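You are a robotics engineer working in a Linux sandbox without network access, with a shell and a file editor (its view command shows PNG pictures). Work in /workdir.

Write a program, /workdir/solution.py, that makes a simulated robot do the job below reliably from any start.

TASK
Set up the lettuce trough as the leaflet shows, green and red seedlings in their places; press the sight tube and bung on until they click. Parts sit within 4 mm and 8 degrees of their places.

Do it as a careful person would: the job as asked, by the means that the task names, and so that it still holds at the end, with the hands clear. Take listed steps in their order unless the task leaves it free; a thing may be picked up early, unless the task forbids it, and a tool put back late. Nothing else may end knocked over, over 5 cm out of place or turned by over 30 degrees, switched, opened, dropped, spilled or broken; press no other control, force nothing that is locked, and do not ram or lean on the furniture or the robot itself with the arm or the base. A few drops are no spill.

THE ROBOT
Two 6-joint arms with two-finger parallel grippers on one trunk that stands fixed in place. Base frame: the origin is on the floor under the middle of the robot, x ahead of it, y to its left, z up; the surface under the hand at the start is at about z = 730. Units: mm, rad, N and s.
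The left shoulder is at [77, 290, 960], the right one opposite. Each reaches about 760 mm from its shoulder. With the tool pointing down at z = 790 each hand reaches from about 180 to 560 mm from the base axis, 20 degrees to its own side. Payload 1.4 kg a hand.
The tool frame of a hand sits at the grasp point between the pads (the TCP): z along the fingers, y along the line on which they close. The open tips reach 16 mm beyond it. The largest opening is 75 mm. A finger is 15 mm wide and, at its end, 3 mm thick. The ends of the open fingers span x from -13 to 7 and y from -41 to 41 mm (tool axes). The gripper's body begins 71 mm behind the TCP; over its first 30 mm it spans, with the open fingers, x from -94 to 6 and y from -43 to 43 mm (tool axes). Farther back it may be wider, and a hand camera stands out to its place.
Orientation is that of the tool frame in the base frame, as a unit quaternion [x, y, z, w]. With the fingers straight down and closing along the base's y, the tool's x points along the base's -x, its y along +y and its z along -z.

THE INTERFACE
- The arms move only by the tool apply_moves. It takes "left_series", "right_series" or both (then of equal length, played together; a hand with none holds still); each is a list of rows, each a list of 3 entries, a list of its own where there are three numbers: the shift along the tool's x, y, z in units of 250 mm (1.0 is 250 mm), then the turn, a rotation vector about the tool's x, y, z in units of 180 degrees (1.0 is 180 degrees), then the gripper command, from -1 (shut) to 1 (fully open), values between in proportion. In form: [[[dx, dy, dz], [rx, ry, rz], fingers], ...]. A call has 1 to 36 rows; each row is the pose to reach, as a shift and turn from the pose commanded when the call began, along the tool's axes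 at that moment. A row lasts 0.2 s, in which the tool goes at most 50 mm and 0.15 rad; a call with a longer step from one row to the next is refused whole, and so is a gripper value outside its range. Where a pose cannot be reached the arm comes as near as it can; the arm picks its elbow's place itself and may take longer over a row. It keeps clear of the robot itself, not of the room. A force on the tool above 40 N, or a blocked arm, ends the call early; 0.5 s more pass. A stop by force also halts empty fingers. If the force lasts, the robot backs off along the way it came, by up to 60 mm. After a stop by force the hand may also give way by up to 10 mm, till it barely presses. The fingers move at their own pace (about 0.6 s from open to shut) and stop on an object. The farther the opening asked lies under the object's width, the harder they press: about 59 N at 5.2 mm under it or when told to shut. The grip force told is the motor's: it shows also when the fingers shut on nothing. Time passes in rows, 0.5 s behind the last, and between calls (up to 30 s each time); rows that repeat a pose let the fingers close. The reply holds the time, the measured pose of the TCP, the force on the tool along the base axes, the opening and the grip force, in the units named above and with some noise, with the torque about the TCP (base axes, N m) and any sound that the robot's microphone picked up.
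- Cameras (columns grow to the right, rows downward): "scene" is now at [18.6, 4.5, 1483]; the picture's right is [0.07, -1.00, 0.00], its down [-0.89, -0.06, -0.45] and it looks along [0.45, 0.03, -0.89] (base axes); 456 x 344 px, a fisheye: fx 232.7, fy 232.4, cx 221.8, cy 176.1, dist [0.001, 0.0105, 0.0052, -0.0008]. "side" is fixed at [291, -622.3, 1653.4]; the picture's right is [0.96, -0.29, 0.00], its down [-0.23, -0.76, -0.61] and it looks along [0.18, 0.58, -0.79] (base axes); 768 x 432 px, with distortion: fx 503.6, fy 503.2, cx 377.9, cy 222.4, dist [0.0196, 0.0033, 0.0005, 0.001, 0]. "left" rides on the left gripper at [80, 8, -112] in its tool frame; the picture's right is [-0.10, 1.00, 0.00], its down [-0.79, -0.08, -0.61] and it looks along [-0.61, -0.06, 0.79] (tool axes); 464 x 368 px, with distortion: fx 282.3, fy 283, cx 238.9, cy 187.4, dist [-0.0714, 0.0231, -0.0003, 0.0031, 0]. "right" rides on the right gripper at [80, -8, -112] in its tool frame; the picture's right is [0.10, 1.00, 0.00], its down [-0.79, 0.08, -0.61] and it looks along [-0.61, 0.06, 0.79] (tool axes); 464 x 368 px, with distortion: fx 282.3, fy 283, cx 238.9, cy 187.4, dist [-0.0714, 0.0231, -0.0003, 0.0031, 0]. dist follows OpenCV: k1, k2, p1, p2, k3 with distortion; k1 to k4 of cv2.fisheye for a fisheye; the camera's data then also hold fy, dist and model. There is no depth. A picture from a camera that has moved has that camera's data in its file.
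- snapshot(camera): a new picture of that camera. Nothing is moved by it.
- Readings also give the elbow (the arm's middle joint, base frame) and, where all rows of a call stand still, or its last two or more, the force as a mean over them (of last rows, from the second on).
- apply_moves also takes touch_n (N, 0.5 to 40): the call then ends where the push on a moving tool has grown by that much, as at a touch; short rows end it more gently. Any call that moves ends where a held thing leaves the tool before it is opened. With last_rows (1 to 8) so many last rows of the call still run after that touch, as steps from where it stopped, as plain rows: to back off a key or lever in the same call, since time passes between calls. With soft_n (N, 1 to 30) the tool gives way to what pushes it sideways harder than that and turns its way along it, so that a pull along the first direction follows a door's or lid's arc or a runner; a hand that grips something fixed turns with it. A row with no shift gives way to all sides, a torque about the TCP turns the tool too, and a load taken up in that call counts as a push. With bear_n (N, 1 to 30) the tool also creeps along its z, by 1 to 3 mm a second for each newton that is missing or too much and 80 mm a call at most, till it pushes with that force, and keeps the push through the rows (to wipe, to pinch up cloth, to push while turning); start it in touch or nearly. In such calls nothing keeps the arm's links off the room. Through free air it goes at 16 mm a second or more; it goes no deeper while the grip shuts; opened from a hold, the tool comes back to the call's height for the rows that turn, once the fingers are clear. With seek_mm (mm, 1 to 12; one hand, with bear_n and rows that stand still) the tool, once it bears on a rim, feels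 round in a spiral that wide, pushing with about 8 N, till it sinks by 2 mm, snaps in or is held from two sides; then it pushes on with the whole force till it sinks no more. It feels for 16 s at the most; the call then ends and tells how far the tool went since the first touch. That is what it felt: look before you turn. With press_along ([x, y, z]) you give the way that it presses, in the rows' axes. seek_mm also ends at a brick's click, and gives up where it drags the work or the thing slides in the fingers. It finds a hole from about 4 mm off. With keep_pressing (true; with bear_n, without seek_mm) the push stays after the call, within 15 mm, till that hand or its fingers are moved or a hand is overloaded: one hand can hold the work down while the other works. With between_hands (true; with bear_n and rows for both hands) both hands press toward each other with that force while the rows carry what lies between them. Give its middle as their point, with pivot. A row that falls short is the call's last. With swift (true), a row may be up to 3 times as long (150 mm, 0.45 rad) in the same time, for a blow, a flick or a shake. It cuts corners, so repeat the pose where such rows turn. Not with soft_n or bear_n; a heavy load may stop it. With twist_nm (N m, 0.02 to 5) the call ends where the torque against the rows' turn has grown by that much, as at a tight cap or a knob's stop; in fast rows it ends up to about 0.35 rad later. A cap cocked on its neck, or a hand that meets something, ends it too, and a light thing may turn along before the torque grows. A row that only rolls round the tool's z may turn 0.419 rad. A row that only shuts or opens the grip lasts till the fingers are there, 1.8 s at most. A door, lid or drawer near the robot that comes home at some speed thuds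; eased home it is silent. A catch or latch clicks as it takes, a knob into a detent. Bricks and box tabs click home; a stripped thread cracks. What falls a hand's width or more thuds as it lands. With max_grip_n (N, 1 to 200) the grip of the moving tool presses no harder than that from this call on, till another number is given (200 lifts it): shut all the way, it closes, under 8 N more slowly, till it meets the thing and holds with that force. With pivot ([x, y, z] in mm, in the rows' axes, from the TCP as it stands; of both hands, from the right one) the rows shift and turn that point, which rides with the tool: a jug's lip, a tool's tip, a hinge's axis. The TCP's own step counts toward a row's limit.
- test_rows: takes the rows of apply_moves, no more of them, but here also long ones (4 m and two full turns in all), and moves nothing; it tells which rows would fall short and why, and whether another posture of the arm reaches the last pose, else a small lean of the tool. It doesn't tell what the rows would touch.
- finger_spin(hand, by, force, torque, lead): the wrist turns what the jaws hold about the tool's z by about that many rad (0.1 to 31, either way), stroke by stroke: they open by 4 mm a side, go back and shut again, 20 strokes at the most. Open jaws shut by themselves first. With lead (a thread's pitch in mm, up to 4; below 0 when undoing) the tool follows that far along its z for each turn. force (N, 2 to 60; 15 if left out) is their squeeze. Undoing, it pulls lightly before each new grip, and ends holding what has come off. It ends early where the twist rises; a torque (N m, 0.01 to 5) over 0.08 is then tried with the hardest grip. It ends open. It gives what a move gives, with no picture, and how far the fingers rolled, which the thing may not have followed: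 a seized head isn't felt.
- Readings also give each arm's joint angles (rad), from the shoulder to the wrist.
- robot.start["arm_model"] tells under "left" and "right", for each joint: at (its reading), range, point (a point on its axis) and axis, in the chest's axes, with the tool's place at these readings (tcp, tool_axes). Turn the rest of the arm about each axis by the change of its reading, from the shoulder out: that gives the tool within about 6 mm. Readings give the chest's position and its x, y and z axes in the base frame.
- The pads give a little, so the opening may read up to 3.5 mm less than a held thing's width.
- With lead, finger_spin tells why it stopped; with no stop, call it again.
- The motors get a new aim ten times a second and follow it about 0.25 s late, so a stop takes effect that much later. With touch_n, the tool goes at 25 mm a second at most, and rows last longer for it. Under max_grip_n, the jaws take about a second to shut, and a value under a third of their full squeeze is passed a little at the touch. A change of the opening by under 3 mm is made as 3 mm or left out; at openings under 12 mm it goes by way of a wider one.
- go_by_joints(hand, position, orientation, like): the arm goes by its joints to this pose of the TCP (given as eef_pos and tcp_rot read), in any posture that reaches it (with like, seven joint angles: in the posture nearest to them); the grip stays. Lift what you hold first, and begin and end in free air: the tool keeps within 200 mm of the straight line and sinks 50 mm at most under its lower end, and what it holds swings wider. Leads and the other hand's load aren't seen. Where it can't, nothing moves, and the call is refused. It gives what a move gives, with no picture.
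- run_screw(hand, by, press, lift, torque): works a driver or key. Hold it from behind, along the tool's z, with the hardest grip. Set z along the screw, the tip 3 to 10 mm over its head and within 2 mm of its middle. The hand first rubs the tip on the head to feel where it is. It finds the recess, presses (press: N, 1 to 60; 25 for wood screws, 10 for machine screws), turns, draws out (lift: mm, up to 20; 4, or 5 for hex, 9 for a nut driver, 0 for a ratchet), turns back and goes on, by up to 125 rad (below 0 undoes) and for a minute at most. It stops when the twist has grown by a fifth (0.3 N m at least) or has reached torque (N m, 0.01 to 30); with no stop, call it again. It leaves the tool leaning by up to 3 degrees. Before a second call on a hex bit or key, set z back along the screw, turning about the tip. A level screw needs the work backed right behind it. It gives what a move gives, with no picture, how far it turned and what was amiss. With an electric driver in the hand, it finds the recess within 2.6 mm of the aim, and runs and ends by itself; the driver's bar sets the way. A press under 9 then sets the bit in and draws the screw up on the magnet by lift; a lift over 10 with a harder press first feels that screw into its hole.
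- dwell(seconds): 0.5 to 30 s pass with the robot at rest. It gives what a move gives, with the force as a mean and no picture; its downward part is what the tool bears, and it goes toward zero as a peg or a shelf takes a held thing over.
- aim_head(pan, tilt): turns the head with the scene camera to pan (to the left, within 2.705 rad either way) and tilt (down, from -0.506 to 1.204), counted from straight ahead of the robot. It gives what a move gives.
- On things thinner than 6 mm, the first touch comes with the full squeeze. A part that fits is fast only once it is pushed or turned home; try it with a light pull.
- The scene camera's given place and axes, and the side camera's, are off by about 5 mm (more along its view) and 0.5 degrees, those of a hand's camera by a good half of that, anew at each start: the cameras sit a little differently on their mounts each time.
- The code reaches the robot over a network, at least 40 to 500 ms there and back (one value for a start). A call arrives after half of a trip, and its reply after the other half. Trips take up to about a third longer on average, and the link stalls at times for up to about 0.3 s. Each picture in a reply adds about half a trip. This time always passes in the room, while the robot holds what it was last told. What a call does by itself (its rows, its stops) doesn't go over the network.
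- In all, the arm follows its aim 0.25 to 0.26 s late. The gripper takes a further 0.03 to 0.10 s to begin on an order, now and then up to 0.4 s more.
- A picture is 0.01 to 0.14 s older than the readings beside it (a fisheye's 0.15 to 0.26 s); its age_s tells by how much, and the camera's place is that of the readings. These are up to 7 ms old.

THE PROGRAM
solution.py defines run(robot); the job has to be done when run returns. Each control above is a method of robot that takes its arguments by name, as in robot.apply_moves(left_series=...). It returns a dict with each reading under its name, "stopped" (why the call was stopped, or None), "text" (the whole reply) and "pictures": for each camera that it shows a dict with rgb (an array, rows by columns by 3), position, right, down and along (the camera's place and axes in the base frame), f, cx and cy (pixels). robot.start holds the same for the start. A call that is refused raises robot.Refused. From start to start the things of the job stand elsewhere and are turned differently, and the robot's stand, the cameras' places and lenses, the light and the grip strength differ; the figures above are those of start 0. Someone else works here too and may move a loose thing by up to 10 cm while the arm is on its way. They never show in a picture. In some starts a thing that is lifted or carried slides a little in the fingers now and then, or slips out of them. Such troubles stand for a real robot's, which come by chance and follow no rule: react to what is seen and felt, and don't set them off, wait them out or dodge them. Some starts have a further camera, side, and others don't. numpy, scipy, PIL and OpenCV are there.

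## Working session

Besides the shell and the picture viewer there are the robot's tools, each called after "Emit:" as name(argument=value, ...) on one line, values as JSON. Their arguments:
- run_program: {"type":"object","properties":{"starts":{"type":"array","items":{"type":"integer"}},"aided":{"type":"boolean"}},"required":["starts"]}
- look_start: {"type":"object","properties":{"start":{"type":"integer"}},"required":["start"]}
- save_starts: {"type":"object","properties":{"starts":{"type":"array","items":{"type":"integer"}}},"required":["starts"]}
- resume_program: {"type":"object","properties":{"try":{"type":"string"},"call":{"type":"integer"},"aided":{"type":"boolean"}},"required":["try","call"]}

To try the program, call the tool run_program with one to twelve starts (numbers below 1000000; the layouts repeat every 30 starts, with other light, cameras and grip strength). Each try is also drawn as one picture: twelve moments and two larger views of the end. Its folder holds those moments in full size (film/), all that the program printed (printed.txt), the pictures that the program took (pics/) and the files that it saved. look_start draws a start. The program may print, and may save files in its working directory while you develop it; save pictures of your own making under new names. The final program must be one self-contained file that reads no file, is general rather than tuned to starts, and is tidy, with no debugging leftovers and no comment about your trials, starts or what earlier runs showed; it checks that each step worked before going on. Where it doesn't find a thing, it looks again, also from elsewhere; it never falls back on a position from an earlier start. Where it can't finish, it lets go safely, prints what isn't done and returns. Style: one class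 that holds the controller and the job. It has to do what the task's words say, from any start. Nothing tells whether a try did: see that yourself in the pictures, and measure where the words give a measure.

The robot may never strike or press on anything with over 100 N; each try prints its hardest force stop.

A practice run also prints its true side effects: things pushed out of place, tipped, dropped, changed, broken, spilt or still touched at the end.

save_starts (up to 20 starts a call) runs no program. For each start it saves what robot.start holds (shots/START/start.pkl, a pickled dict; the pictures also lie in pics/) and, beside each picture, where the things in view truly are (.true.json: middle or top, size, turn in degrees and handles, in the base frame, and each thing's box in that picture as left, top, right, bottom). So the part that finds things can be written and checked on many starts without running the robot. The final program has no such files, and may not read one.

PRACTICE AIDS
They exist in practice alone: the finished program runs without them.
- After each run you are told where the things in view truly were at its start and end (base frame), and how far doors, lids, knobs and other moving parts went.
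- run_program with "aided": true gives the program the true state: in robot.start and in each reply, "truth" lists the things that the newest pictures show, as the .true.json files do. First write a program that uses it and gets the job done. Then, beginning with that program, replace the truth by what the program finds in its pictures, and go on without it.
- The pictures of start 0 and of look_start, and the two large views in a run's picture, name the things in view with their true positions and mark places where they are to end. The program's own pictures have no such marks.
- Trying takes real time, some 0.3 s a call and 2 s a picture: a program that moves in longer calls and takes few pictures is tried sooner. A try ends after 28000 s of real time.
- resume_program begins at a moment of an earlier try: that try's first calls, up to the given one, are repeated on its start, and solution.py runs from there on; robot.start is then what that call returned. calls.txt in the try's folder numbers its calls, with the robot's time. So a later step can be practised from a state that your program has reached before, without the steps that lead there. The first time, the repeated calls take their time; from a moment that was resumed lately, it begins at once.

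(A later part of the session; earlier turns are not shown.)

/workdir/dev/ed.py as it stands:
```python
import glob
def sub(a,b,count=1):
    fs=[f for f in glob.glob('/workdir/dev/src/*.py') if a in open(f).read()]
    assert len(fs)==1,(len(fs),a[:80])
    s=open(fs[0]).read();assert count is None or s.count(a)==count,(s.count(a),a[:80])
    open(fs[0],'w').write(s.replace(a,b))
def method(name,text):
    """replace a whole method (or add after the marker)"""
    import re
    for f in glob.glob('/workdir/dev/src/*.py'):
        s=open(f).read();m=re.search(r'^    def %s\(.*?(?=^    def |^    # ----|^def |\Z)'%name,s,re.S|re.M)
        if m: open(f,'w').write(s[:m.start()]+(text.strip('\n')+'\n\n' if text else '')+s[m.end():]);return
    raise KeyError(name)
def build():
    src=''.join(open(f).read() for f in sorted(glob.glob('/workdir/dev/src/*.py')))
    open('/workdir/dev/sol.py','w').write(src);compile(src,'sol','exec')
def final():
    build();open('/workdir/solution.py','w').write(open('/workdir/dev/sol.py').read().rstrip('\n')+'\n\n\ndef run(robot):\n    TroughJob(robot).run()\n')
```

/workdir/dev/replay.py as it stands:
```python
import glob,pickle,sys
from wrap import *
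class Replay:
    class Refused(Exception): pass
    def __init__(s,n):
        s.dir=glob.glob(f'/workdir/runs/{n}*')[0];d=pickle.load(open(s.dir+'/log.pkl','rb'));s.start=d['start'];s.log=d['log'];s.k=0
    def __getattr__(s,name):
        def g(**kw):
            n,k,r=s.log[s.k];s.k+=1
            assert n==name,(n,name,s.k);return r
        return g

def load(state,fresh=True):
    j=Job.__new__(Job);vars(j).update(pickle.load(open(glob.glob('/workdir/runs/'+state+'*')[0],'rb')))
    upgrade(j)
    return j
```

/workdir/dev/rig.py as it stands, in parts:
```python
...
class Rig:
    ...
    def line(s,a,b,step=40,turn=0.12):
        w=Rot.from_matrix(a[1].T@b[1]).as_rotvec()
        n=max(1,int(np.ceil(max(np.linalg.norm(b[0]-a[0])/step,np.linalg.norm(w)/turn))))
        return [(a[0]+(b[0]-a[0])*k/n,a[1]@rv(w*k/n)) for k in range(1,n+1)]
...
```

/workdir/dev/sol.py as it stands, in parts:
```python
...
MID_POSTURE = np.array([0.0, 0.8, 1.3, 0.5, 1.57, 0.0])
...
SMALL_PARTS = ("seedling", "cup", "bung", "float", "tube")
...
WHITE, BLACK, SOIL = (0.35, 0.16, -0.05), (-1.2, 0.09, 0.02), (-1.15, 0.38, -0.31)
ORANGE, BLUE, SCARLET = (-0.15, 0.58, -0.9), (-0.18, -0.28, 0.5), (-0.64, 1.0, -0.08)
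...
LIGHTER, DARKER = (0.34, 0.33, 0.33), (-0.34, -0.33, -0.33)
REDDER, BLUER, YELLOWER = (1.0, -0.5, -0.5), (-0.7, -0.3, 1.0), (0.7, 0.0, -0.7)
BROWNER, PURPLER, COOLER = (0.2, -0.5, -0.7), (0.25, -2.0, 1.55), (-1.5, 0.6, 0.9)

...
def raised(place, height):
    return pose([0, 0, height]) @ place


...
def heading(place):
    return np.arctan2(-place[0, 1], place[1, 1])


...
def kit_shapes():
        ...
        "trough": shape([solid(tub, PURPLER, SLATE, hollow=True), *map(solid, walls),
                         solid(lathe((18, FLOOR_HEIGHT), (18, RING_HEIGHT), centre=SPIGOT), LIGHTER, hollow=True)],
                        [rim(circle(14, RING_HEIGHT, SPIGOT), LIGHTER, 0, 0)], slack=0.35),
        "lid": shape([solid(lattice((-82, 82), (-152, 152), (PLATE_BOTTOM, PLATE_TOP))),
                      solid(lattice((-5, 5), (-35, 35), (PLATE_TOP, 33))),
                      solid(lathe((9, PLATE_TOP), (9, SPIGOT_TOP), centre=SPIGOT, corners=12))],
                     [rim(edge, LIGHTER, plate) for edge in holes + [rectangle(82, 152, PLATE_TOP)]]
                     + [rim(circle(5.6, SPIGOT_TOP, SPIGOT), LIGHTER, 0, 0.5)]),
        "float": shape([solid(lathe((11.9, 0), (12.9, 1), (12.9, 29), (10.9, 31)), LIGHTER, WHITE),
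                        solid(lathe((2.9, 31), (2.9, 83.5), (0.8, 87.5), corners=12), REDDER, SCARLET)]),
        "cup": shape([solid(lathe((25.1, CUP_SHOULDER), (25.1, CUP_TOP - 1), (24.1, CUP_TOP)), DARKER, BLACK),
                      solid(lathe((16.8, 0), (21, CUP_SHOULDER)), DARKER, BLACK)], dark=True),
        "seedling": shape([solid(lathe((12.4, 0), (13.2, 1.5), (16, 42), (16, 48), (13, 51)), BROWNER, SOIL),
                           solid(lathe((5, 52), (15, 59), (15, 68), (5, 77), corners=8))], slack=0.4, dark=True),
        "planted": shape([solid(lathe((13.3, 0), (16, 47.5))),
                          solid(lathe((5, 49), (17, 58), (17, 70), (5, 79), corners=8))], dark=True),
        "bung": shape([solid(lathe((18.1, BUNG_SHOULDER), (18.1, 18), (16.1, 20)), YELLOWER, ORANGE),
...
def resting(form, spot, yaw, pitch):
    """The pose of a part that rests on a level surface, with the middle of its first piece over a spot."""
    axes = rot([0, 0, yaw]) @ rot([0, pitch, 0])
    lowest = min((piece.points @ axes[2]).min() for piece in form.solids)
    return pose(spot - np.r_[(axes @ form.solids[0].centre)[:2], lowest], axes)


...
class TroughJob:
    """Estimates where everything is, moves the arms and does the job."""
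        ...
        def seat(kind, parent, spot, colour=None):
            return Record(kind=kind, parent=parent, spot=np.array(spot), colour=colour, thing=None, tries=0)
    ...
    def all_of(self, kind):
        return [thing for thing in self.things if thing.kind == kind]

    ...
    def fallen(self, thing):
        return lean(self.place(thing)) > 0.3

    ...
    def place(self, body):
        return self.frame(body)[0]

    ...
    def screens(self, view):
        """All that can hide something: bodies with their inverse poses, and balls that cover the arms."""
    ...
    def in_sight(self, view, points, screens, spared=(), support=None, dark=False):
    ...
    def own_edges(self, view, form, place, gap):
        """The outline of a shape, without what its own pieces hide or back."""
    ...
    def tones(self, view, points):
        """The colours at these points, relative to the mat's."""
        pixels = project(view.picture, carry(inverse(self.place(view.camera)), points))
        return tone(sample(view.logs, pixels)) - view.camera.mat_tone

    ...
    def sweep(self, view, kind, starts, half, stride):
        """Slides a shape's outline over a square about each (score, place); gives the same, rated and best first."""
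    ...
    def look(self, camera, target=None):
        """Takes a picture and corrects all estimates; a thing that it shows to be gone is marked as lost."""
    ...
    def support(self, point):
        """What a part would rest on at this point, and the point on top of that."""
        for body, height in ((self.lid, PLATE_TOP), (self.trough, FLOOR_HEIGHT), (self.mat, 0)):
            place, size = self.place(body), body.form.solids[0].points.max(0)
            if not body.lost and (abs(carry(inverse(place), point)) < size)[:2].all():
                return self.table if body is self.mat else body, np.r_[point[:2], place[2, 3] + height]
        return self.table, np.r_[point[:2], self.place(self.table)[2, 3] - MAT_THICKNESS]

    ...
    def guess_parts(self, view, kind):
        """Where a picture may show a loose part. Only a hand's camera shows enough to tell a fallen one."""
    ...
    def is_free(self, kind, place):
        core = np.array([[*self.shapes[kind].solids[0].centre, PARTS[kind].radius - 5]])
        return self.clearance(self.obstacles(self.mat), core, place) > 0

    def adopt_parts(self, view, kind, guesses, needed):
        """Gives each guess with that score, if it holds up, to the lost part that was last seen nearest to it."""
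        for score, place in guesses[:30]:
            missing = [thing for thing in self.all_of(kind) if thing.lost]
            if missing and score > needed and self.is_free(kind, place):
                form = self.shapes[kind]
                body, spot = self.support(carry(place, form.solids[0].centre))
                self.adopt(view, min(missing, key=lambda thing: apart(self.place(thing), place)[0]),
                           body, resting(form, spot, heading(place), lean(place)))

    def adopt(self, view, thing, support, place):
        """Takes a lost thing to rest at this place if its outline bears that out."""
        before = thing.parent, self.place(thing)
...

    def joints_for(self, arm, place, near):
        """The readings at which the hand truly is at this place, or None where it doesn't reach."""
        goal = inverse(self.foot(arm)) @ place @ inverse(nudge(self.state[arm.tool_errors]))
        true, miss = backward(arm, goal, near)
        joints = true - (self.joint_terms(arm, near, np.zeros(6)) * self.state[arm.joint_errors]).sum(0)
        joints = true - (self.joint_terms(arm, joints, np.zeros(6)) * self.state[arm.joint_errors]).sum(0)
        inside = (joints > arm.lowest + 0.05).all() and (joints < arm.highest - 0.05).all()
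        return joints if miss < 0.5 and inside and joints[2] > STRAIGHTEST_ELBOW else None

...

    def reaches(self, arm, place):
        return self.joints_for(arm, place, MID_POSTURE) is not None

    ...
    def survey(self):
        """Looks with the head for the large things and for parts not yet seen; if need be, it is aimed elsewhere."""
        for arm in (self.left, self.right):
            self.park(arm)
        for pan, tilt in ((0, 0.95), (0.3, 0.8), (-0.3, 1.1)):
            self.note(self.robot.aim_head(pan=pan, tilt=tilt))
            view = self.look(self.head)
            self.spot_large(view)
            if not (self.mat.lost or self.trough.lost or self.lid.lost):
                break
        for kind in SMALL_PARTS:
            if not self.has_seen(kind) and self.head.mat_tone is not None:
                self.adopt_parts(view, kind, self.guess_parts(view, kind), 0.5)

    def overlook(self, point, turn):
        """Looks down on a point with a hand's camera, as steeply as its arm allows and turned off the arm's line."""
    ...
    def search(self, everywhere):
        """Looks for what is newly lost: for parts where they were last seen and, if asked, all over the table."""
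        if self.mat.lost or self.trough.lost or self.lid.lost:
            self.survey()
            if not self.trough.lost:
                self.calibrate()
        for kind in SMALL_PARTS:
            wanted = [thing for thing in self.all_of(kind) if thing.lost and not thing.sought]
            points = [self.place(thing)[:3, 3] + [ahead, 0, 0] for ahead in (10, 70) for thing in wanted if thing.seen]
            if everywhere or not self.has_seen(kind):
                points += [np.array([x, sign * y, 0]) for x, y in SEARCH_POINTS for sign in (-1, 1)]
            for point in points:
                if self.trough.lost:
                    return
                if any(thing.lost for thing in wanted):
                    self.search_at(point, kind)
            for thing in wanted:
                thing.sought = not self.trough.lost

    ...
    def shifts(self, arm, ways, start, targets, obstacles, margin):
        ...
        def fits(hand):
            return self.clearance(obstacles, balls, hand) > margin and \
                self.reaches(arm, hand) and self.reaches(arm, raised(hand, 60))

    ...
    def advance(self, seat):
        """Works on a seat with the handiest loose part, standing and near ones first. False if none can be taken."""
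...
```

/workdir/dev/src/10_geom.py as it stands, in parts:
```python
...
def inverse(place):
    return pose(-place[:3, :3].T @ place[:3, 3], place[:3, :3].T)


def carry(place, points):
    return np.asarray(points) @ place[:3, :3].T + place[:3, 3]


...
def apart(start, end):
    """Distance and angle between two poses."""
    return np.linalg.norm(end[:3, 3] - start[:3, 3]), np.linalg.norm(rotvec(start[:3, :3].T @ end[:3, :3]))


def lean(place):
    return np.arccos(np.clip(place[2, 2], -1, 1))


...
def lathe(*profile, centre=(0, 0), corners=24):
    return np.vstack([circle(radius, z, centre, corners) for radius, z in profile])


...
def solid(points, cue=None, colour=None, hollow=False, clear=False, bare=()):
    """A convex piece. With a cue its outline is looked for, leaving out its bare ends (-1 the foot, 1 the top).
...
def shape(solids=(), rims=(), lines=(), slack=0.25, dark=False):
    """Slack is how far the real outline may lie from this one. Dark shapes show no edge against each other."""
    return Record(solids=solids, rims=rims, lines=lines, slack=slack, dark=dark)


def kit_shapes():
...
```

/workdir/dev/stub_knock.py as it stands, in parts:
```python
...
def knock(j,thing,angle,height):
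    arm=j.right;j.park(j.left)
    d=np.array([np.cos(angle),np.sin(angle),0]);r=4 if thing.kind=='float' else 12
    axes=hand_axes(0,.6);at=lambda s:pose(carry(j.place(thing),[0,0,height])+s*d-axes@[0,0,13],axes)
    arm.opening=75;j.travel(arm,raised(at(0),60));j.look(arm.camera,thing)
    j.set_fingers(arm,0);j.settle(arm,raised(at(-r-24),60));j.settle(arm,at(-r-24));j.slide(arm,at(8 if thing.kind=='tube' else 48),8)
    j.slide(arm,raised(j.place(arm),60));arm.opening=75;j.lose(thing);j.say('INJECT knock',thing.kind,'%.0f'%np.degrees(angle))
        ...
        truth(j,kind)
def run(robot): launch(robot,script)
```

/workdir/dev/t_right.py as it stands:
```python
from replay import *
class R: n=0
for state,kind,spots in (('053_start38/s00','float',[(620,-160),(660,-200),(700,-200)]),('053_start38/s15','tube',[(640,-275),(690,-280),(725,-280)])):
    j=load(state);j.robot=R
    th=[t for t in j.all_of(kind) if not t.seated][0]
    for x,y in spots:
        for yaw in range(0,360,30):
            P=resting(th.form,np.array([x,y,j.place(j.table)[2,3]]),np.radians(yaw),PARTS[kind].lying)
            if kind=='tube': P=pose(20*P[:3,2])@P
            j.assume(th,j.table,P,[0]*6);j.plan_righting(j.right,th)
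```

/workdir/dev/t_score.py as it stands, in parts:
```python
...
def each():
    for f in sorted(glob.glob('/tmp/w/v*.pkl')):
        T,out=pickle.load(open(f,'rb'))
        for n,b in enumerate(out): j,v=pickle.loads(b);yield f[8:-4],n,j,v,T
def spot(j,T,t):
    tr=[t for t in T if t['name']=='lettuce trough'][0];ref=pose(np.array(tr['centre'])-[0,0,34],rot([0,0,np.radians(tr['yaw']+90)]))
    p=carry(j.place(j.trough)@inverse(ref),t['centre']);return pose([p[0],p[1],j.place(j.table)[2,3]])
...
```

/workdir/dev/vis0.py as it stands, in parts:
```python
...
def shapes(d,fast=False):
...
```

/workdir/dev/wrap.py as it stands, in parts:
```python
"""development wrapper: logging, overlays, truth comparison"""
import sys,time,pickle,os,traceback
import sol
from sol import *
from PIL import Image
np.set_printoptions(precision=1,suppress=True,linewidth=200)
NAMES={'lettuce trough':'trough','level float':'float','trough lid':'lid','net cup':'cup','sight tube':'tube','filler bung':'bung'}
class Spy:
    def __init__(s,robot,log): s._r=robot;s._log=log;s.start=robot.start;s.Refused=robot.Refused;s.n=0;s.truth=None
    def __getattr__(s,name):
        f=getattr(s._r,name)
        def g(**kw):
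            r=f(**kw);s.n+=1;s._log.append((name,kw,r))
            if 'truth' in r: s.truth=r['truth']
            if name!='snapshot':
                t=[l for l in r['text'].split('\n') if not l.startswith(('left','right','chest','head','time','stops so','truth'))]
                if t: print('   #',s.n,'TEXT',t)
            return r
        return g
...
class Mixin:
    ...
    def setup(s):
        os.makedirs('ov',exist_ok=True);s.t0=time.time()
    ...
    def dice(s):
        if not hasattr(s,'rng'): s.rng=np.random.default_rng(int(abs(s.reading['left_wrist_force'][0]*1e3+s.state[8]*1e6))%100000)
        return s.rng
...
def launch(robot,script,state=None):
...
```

```bash
cd /workdir/dev; cat > t_score2.py <<'E'
from t_score import *
import collections
def fl(cue,white=WHITE): return shape([solid(lathe((11.9, 0), (12.9, 1), (12.9, 29), (10.9, 31)), cue, white),solid(lathe((2.9, 31), (2.9, 83.5), (0.8, 87.5), corners=12), REDDER, SCARLET)])
V={'now':fl(LIGHTER),'warm':fl((1.1,-.3,-.3)),'warm2':fl((1.0,0,-.3)),'warm3':fl((1.5,-.7,-.3))}
S=collections.defaultdict(list);tn=[]
for st,n,j,v,T in each():
    if v.camera.mat_tone is None: continue
    cam='head' if n==0 else 'hand'
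    for t in T:
        kind=NAMES.get(t['name'],'seedling' if 'seedling' in t['name'] else '')
        if kind not in SMALL_PARTS: continue
        P=spot(j,T,t);near=[x for x in j.all_of(kind) if not x.lost and apart(j.place(x),P)[0]<20]
        for x in near: x.lost=True
        e=j.own_edges(v,j.shapes[kind],P,2.);
        if j.in_sight(v,carry(P,e.points),j.screens(v)).mean()>.8:
            for name,f in (V.items() if kind=='float' else [('',j.shapes[kind])]):
                j.shapes[kind]=f;r=TroughJob.sweep(j,v,kind,[(1,P)],9,1)
                if r: S[kind,cam,name].append((r[0][0],st,n))
            if kind=='float' and n: tn.append(j.tones(v,carry(r[0][1],[[0,0,12],[0,0,31],[0,0,60]])))
        for x in near: x.lost=False
for k,s in sorted(S.items()):
    a=np.array([x[0] for x in s]);print(k,len(a),'min %.2f p10 %.2f med %.2f'%(a.min(),np.percentile(a,10),np.median(a)),['%s/%d'%x[1:] for x in sorted(s)[:3]])
np.set_printoptions(precision=2);print(np.mean(tn,0),np.std(tn,0))
E
OMP_NUM_THREADS=1 timeout 560 python3 t_score2.py
```

```text
Traceback (most recent call last):
  File "/workdir/dev/t_score2.py", line 6, in <module>
    for st,n,j,v,T in each():
                      ~~~~^^
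  File "/workdir/dev/t_score.py", line 23, in each
    for n,b in enumerate(out): j,v=pickle.loads(b);yield f[8:-4],n,j,v,T
                                   ~~~~~~~~~~~~^^^
TypeError: a bytes-like object is required, not 'str'
```

```bash
cd /workdir/dev; ls /tmp/w/v* | grep -v "/v[0-9]*.pkl"; sed -i "s#glob.glob('/tmp/w/v\*.pkl')#glob.glob('/tmp/w/v[0-9]*.pkl')#" t_score.py; OMP_NUM_THREADS=1 timeout 560 python3 t_score2.py
```

```text
('cup', 'hand', '') 161 min 0.34 p10 0.76 med 0.81 ['30/2', '30/2', '38/2']
('cup', 'head', '') 198 min 0.67 p10 0.81 med 0.86 ['30/0', '24/0', '42/0']
('float', 'hand', 'now') 6 min 0.74 p10 0.75 med 0.80 ['1/3', '10/3', '29/3']
('float', 'hand', 'warm') 6 min 0.76 p10 0.78 med 0.84 ['10/3', '1/3', '29/3']
('float', 'hand', 'warm2') 6 min 0.81 p10 0.81 med 0.84 ['10/3', '1/3', '29/3']
('float', 'hand', 'warm3') 6 min 0.82 p10 0.84 med 0.87 ['10/3', '29/3', '1/3']
('float', 'head', 'now') 33 min 0.30 p10 0.39 med 0.51 ['35/0', '7/0', '33/0']
('float', 'head', 'warm') 33 min 0.42 p10 0.48 med 0.57 ['35/0', '43/0', '28/0']
('float', 'head', 'warm2') 33 min 0.41 p10 0.47 med 0.58 ['35/0', '7/0', '43/0']
('float', 'head', 'warm3') 33 min 0.49 p10 0.54 med 0.62 ['35/0', '43/0', '28/0']
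('seedling', 'hand', '') 162 min 0.67 p10 0.92 med 0.97 ['27/3', '25/3', '42/3']
('seedling', 'head', '') 198 min 0.85 p10 0.92 med 0.95 ['11/0', '45/0', '32/0']
('tube', 'hand', '') 66 min 0.78 p10 0.81 med 0.87 ['26/3', '11/3', '30/3']
('tube', 'head', '') 33 min 0.40 p10 0.42 med 0.48 ['32/0', '11/0', '44/0']
[[ 0.27  0.15 -0.06]
 [-0.37  0.77 -0.13]
 [-0.37  1.2  -0.13]] [[0.1  0.02 0.01]
 [0.14 0.11 0.03]
 [0.12 0.04 0.01]]
```

```bash
cd /workdir/dev; cat > t_score3.py <<'E'
from t_score import *
def fl(cue,white=WHITE): return shape([solid(lathe((11.9, 0), (12.9, 1), (12.9, 29), (10.9, 31)), cue, white),solid(lathe((2.9, 31), (2.9, 83.5), (0.8, 87.5), corners=12), REDDER, SCARLET)])
V={'now':fl(LIGHTER),'warm3':fl((1.5,-.7,-.3))};res={k:[] for k in V};hand={k:[] for k in V}
for st,n,j,v,T in each():
    if v.camera.mat_tone is None or n not in (0,2,4): continue
    th=j.all_of('float')[0];th.lost=True;th.seen=False;P=spot(j,T,[t for t in T if 'float' in t['name']][0])
    for name,f in V.items():
        j.shapes['float']=th.form=f;g=j.guess_parts(v,'float');good=[a for a,Q in g if apart(P,Q)[0]<12];bad=[a for a,Q in g if apart(P,Q)[0]>=12]
        if n: hand[name].append((max(good,default=0),max(bad,default=0)));continue
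        sv=j.state.copy(),j.spread.copy();TroughJob.adopt_parts(j,v,'float',g,.5)
        res[name].append((max(good,default=0),max(bad,default=0),not th.lost,not th.lost and apart(P,j.place(th))[0]>12));j.state,j.spread=sv;th.lost=True
for k in V:
    a=np.array(res[k],float);h=np.array(hand[k]);print(k,'head good min %.2f med %.2f | bad max %.2f | margin min %.2f | adopted %d wrong %d of %d'%(a[:,0].min(),np.median(a[:,0]),a[:,1].max(),(a[:,0]-a[:,1]).min(),a[:,2].sum(),a[:,3].sum(),len(a)),'| hand good',(h[:,0]>0).sum(),'bad',(h[:,1]>0).sum(),'max %.2f'%h[:,1].max(),'of',len(h))
E
cat > t_float2.py <<'E'
import io,contextlib
from replay import *
def fl(cue,white=WHITE): return shape([solid(lathe((11.9, 0), (12.9, 1), (12.9, 29), (10.9, 31)), cue, white),solid(lathe((2.9, 31), (2.9, 83.5), (0.8, 87.5), corners=12), REDDER, SCARLET)])
F=[fl((1.5,-.7,-.3)),fl(LIGHTER)];real=sys.stdout;res=[]
def go(run):
    R=Replay(run);j=load(run+'/s00');spy=Spy(R,[]);R.k=spy.n=j.calls;j.robot=spy;j.setup();th=j.all_of('float')[0];line=[]
    def both(camera,*a):
        sv=j.state.copy(),j.spread.copy(),R.k,spy.n,[(x.joints_seen,x.joints) for x in (j.left,j.right)];out=[]
        for f in F:
            j.state,j.spread,R.k,spy.n=sv[0].copy(),sv[1].copy(),sv[2],sv[3]
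            for x,(s,q) in zip((j.left,j.right),sv[4]): x.joints_seen,x.joints=s,q
            th.form=f;v=TroughJob.look(j,camera,*a);P=inverse(j.place(j.trough))@j.place(th);p=[p for p in v.parts if p.body is th][0]
            out.append([*P[:3,3],np.degrees(lean(P)),p.match,np.sqrt(np.mean(np.minimum(abs(p.misses),1.5)**2))])
        out=np.array(out);out[:,:3]-=out[-1,:3].copy();res.append(out);line.append('%.2f/%.2f d%.1f'%(*out[:,4],np.linalg.norm(out[0,:3])))
        return v
    j.look=both
    try: TroughJob.advance(j,j.seats[0])
    except AssertionError: line.append('...')
    print(run,*line,sep=' | ',file=real)
os.chdir('/tmp')
for k in range(34,46):
    with contextlib.redirect_stdout(io.StringIO()): go('052_start%d'%k)
np.set_printoptions(precision=2);print(np.mean(res,0))
E
(OMP_NUM_THREADS=1 timeout 560 python3 t_score3.py > /tmp/o1.txt 2>&1 &  OMP_NUM_THREADS=1 timeout 560 python3 t_float2.py; wait; cat /tmp/o1.txt | grep -v "adopt float\|sweep float")
```

```text
052_start34 | 1.00/1.00 d0.0 | 0.94/0.94 d0.0 | 1.00/0.99 d0.3 | 0.96/0.96 d0.0 | 0.96/0.96 d0.0 | 0.97/0.95 d0.0 | 0.85/0.90 d0.0 | 0.89/0.84 d0.0
052_start35 | 0.98/0.96 d0.0 | 1.00/1.00 d0.0 | 1.00/0.96 d0.1 | 0.95/0.91 d0.0 | 0.94/0.94 d0.0 | 0.85/0.85 d0.0
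052_start36 | 1.00/0.95 d0.0 | 0.99/0.90 d0.0 | 0.91/0.80 d0.1 | 1.00/0.98 d0.1 | 1.00/1.00 d0.1 | 1.00/1.00 d0.0 | 0.93/0.90 d0.0
052_start37 | 0.98/0.96 d0.0 | 0.91/0.90 d0.0 | 1.00/0.93 d0.2 | 1.00/0.98 d0.1 | 1.00/1.00 d0.0 | 1.00/1.00 d0.0 | 0.94/0.91 d0.1
052_start38 | 1.00/1.00 d0.0 | 0.99/0.99 d0.0 | 1.00/1.00 d0.1 | 0.98/0.98 d0.0 | 1.00/1.00 d0.0 | 1.00/1.00 d0.0 | 0.86/0.86 d0.0
052_start39 | 1.00/1.00 d0.0 | 1.00/0.97 d0.0 | 1.00/0.97 d0.3 | 0.98/0.98 d0.0 | 1.00/1.00 d0.0 | 0.94/0.97 d0.0 | 0.89/0.87 d0.0
052_start40 | 1.00/0.98 d0.0 | 1.00/0.97 d0.0 | 1.00/1.00 d0.0 | 1.00/0.95 d0.0 | 1.00/1.00 d0.0 | 0.97/0.97 d0.0 | 0.95/0.97 d0.1
052_start41 | 0.97/0.97 d0.0 | 0.99/0.91 d0.0 | 0.99/0.96 d1.2 | 0.98/0.98 d0.0 | 0.98/0.96 d0.0 | 0.96/0.92 d0.0 | 0.94/0.97 d0.0
052_start42 | 0.98/0.96 d0.0 | 0.99/0.99 d0.0 | 0.97/0.97 d0.0 | 0.97/0.96 d0.0 | 0.97/0.97 d0.0 | 0.89/0.89 d0.0
052_start43 | 1.00/1.00 d0.0 | 1.00/0.99 d0.0 | 1.00/0.91 d0.1 | 1.00/1.00 d0.0 | 1.00/1.00 d0.0 | 0.98/0.96 d0.0 | 0.91/0.91 d0.0 | 0.88/0.88 d0.0
052_start44 | 1.00/1.00 d0.0 | 1.00/1.00 d0.0 | 0.97/0.96 d0.0 | 1.00/1.00 d0.0 | 1.00/1.00 d0.0 | 0.96/0.96 d0.0 | 0.97/0.97 d0.0
052_start45 | 1.00/1.00 d0.0 | 0.99/0.99 d0.0 | 1.00/1.00 d0.2 | 1.00/0.98 d0.0 | 1.00/1.00 d0.0 | 0.92/0.92 d0.0 | 0.89/0.91 d0.1
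[[-0.02 -0.    0.02  0.44  0.97  0.34]
 [ 0.    0.    0.    0.42  0.96  0.37]]
Traceback (most recent call last):
  File "/workdir/dev/t_score3.py", line 10, in <module>
    sv=j.state.copy(),j.spread.copy();TroughJob.adopt_parts(j,v,'float',g,.5)
                                      ~~~~~~~~~~~~~~~~~~~~~^^^^^^^^^^^^^^^^^^
  File "/workdir/dev/sol.py", line 931, in adopt_parts
    self.adopt(view, min(missing, key=lambda thing: apart(self.place(thing), place)[0]),
    ~~~~~~~~~~^^^^^^^^^^^^^^^^^^^^^^^^^^^^^^^^^^^^^^^^^^^^^^^^^^^^^^^^^^^^^^^^^^^^^^^^^^
  File "/workdir/dev/sol.py", line 941, in adopt
    if leafless or not self.refit(view, thing, 0.6 if thing is self.trough else 0.7):
                       ~~~~~~~~~~^^^^^^^^^^^^^^^^^^^^^^^^^^^^^^^^^^^^^^^^^^^^^^^^^^^
  File "/workdir/dev/sol.py", line 800, in refit
    view.parts = [part for part in view.parts if part.body not in self.family(thing)] + parts
                                   ^^^^^^^^^^
AttributeError: 'types.SimpleNamespace' object has no attribute 'parts'
```

```bash
cd /workdir/dev; sed -i 's/    th=j.all_of(.float.)\[0\];th.lost=True;/    v.parts=getattr(v,"parts",[]);th=j.all_of("float")[0];th.lost=True;/' t_score3.py; OMP_NUM_THREADS=1 timeout 500 python3 t_score3.py 2>&1 | grep -v "adopt float\|sweep float"; python3 - <<'E'
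from ed import *
sub("(10.9, 31)), LIGHTER, WHITE)","(10.9, 31)), WARMER, WHITE)")
sub("BROWNER, PURPLER, COOLER = (0.2, -0.5, -0.7), (0.25, -2.0, 1.55), (-1.5, 0.6, 0.9)",
    "BROWNER, PURPLER = (0.2, -0.5, -0.7), (0.25, -2.0, 1.55)\nWARMER, COOLER = (1.5, -0.7, -0.3), (-1.5, 0.6, 0.9)")
sub('''        for kind in SMALL_PARTS:
            wanted = [''','''        if everywhere:
            self.glance = -self.glance
        for kind in SMALL_PARTS:
            wanted = [''')
sub("            for point in points:\n                if self.trough.lost:","            for number, point in enumerate(points):\n                if self.trough.lost:")
sub("self.search_at(point, kind)","self.search_at(point, kind, self.glance * (-1) ** number)")
method('search_at','''
    def search_at(self, point, kind, glance):
        """Looks round a point with a hand's camera; what a picture suggests is checked from the other side."""
        view = self.overlook(point, glance)
        for turn in (-glance, glance):
            guesses = self.guess_parts(view, kind)
            if not guesses:
                return
            view = self.overlook(guesses[0][1][:3, 3], turn)
            if self.adopt_parts(view, kind, self.sweep(view, kind, guesses, 4, 1), 0.25):
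                return
''')
method('adopt_parts','''
    def adopt_parts(self, view, kind, guesses, needed):
        """Gives each guess with that score to the lost part last seen nearest to it. False if none holds up."""
        form, found = self.shapes[kind], False
        for score, place in guesses[:30]:
            missing = [thing for thing in self.all_of(kind) if thing.lost]
            if missing and score > needed and self.is_free(kind, place):
                body, spot = self.support(carry(place, form.solids[0].centre))
                found |= self.adopt(view, min(missing, key=lambda thing: apart(self.place(thing), place)[0]),
                                    body, resting(form, spot, heading(place), lean(place)))
        return found
''')
sub('''    def joints_for(self, arm, place, near):
        """The readings at which the hand truly is at this place, or None where it doesn't reach."""''','''    def joints_for(self, arm, place, near, spare=0.05):
        """The readings at which the hand truly is at this place, or None unless each joint has that much to spare."""''')
sub("(joints > arm.lowest + 0.05).all() and (joints < arm.highest - 0.05).all()","(joints > arm.lowest + spare).all() and (joints < arm.highest - spare).all()")
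sub('''    def reaches(self, arm, place):
        return self.joints_for(arm, place, MID_POSTURE) is not None''','''    def reaches(self, arm, place, spare=0.05):
        return self.joints_for(arm, place, MID_POSTURE, spare) is not None''')
sub("self.reaches(arm, hand) and self.reaches(arm, raised(hand, 60))","all(self.reaches(arm, raised(hand, up), 0.12) for up in (0, 60))")
build()
open('stub_knock2.py','w').write('''import sys
sys.path.insert(0,'/workdir/dev')
from wrap import *
from stub_knock import knock
import wrap
class Knocker(wrap.Job):
    knocked=False
    def advance(s,seat):
        if seat.kind=='tube' and not s.knocked:
            s.knocked=True;thing=s.all_of('tube')[0]
            if not thing.lost and not s.fallen(thing):
                knock(s,thing,s.dice().uniform(-np.pi,np.pi),38);return True
        return super().advance(seat)
def script(j):
    j.__class__=Knocker;j.run()
def run(robot): launch(robot,script)
''')
s=open('stub_knock2.py').read()
# keep the class importable for pickling
s=s.replace("def run(robot): launch(robot,script)\n","");open('knocker.py','w').write(s)
open('stub_knock2.py','w').write("import sys\nsys.path.insert(0,'/workdir/dev')\nfrom knocker import *\ndef run(robot): launch(robot,script)\n")
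E
awk 'length>120' sol.py; python3 -m pyflakes sol.py 2>/dev/null; sed -i "s/(('053_start38\/s00','float'.*/(('053_start38\/s15','tube',[(620,-275),(680,-280),(725,-280)]),('053_start38\/s13','seedling',[(500,-280),(600,-300)]),('053_start38\/s07','cup',[(500,300),(600,400)])):/; s/range(0,360,30)/range(10,360,60)/" t_right.py; OMP_NUM_THREADS=1 timeout 400 python3 t_right.py | awk '{print $4, ($0 ~ /None/) ? "none" : ($0 ~ /lean 0/) ? "direct" : "two-step"}' | sort | uniq -c
```

```text
now head good min 0.00 med 0.51 | bad max 0.45 | margin min 0.00 | adopted 13 wrong 0 of 33 | hand good 10 bad 1 max 0.49 of 66
warm3 head good min 0.00 med 0.62 | bad max 0.55 | margin min -0.54 | adopted 28 wrong 1 of 33 | hand good 13 bad 1 max 0.43 of 66
     12 cup none
      6 seedling direct
      6 seedling two-step
      6 tube direct
      2 tube none
     10 tube two-step
```

```bash
cd /workdir/dev; sed -i 's/j.plan_righting(j.right,th)/j.plan_righting(j.left if y>0 else j.right,th)/' t_right.py; (OMP_NUM_THREADS=1 timeout 400 python3 t_right.py > /tmp/o2.txt &) ; cat > t_score4.py <<'E'
from t_score import *
import io,contextlib
for st,n,j,v,T in each():
    if n: continue
    v.parts=[];th=j.all_of("float")[0];th.lost=True;th.seen=False;P=spot(j,T,[t for t in T if 'float' in t['name']][0]);j.shapes=kit_shapes();th.form=j.shapes['float']
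    with contextlib.redirect_stdout(io.StringIO()): g=j.guess_parts(v,'float');r=TroughJob.sweep(j,v,'float',[(1,P)],9,1)
    bad=[(round(a,2),Q[:2,3].round()) for a,Q in g if apart(P,Q)[0]>=12];good=[round(a,2) for a,Q in g if apart(P,Q)[0]<12]
    if not good or max(good)<.5 or bad and bad[0][0]>.48: print(st,P[:2,3],'good',good[:1],'raw %.2f'%r[0][0],r[0][1][:2,3],'free',j.is_free('float',P),'bad',bad[:2])
E
OMP_NUM_THREADS=1 timeout 400 python3 t_score4.py; sleep 45; awk '{print $4, ($0 ~ /None/) ? "none" : ($0 ~ /lean 0/) ? "direct" : "two-step"}' /tmp/o2.txt | sort | uniq -c; grep None /tmp/o2.txt
```

```text
11 [ 640.2 -198.2] good [np.float64(0.75)] raw 0.75 [ 637.2 -200.2] free True bad [(np.float64(0.55), array([ 651., -205.]))]
26 [ 635.  -191.4] good [np.float64(0.65)] raw 0.65 [ 637.  -192.4] free True bad [(np.float64(0.5), array([ 651., -197.]))]
35 [ 639.5 -196.9] good [np.float64(0.49)] raw 0.49 [ 645.5 -198.9] free True bad [(np.float64(0.41), array([ 651., -201.]))]
36 [ 655.3 -200.2] good [] raw 0.54 [ 663.3 -202.2] free True bad [(np.float64(0.54), array([ 667., -203.])), (np.float64(0.54), array([ 667., -203.]))]
9 [ 641.2 -198.9] good [np.float64(0.69)] raw 0.68 [ 637.2 -198.9] free True bad [(np.float64(0.49), array([ 629., -196.]))]
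```

```bash
sleep 40; awk '{print $4, ($0 ~ /None/) ? "none" : ($0 ~ /lean 0/) ? "direct" : "two-step"}' /tmp/o2.txt | sort | uniq -c; grep None /tmp/o2.txt; cd /workdir/dev; cp stub_knock2.py ../solution.py
```

```text
      6 cup direct
      6 cup two-step
      6 seedling direct
      6 seedling two-step
      6 tube direct
      2 tube none
     10 tube two-step
#0 t539 RIGHT tube [ 739.5 -297.2  752.3] head 130 None took 0.9
#0 t539 RIGHT tube [ 710.5 -262.8  752.3] head -50 None took 0.9
```

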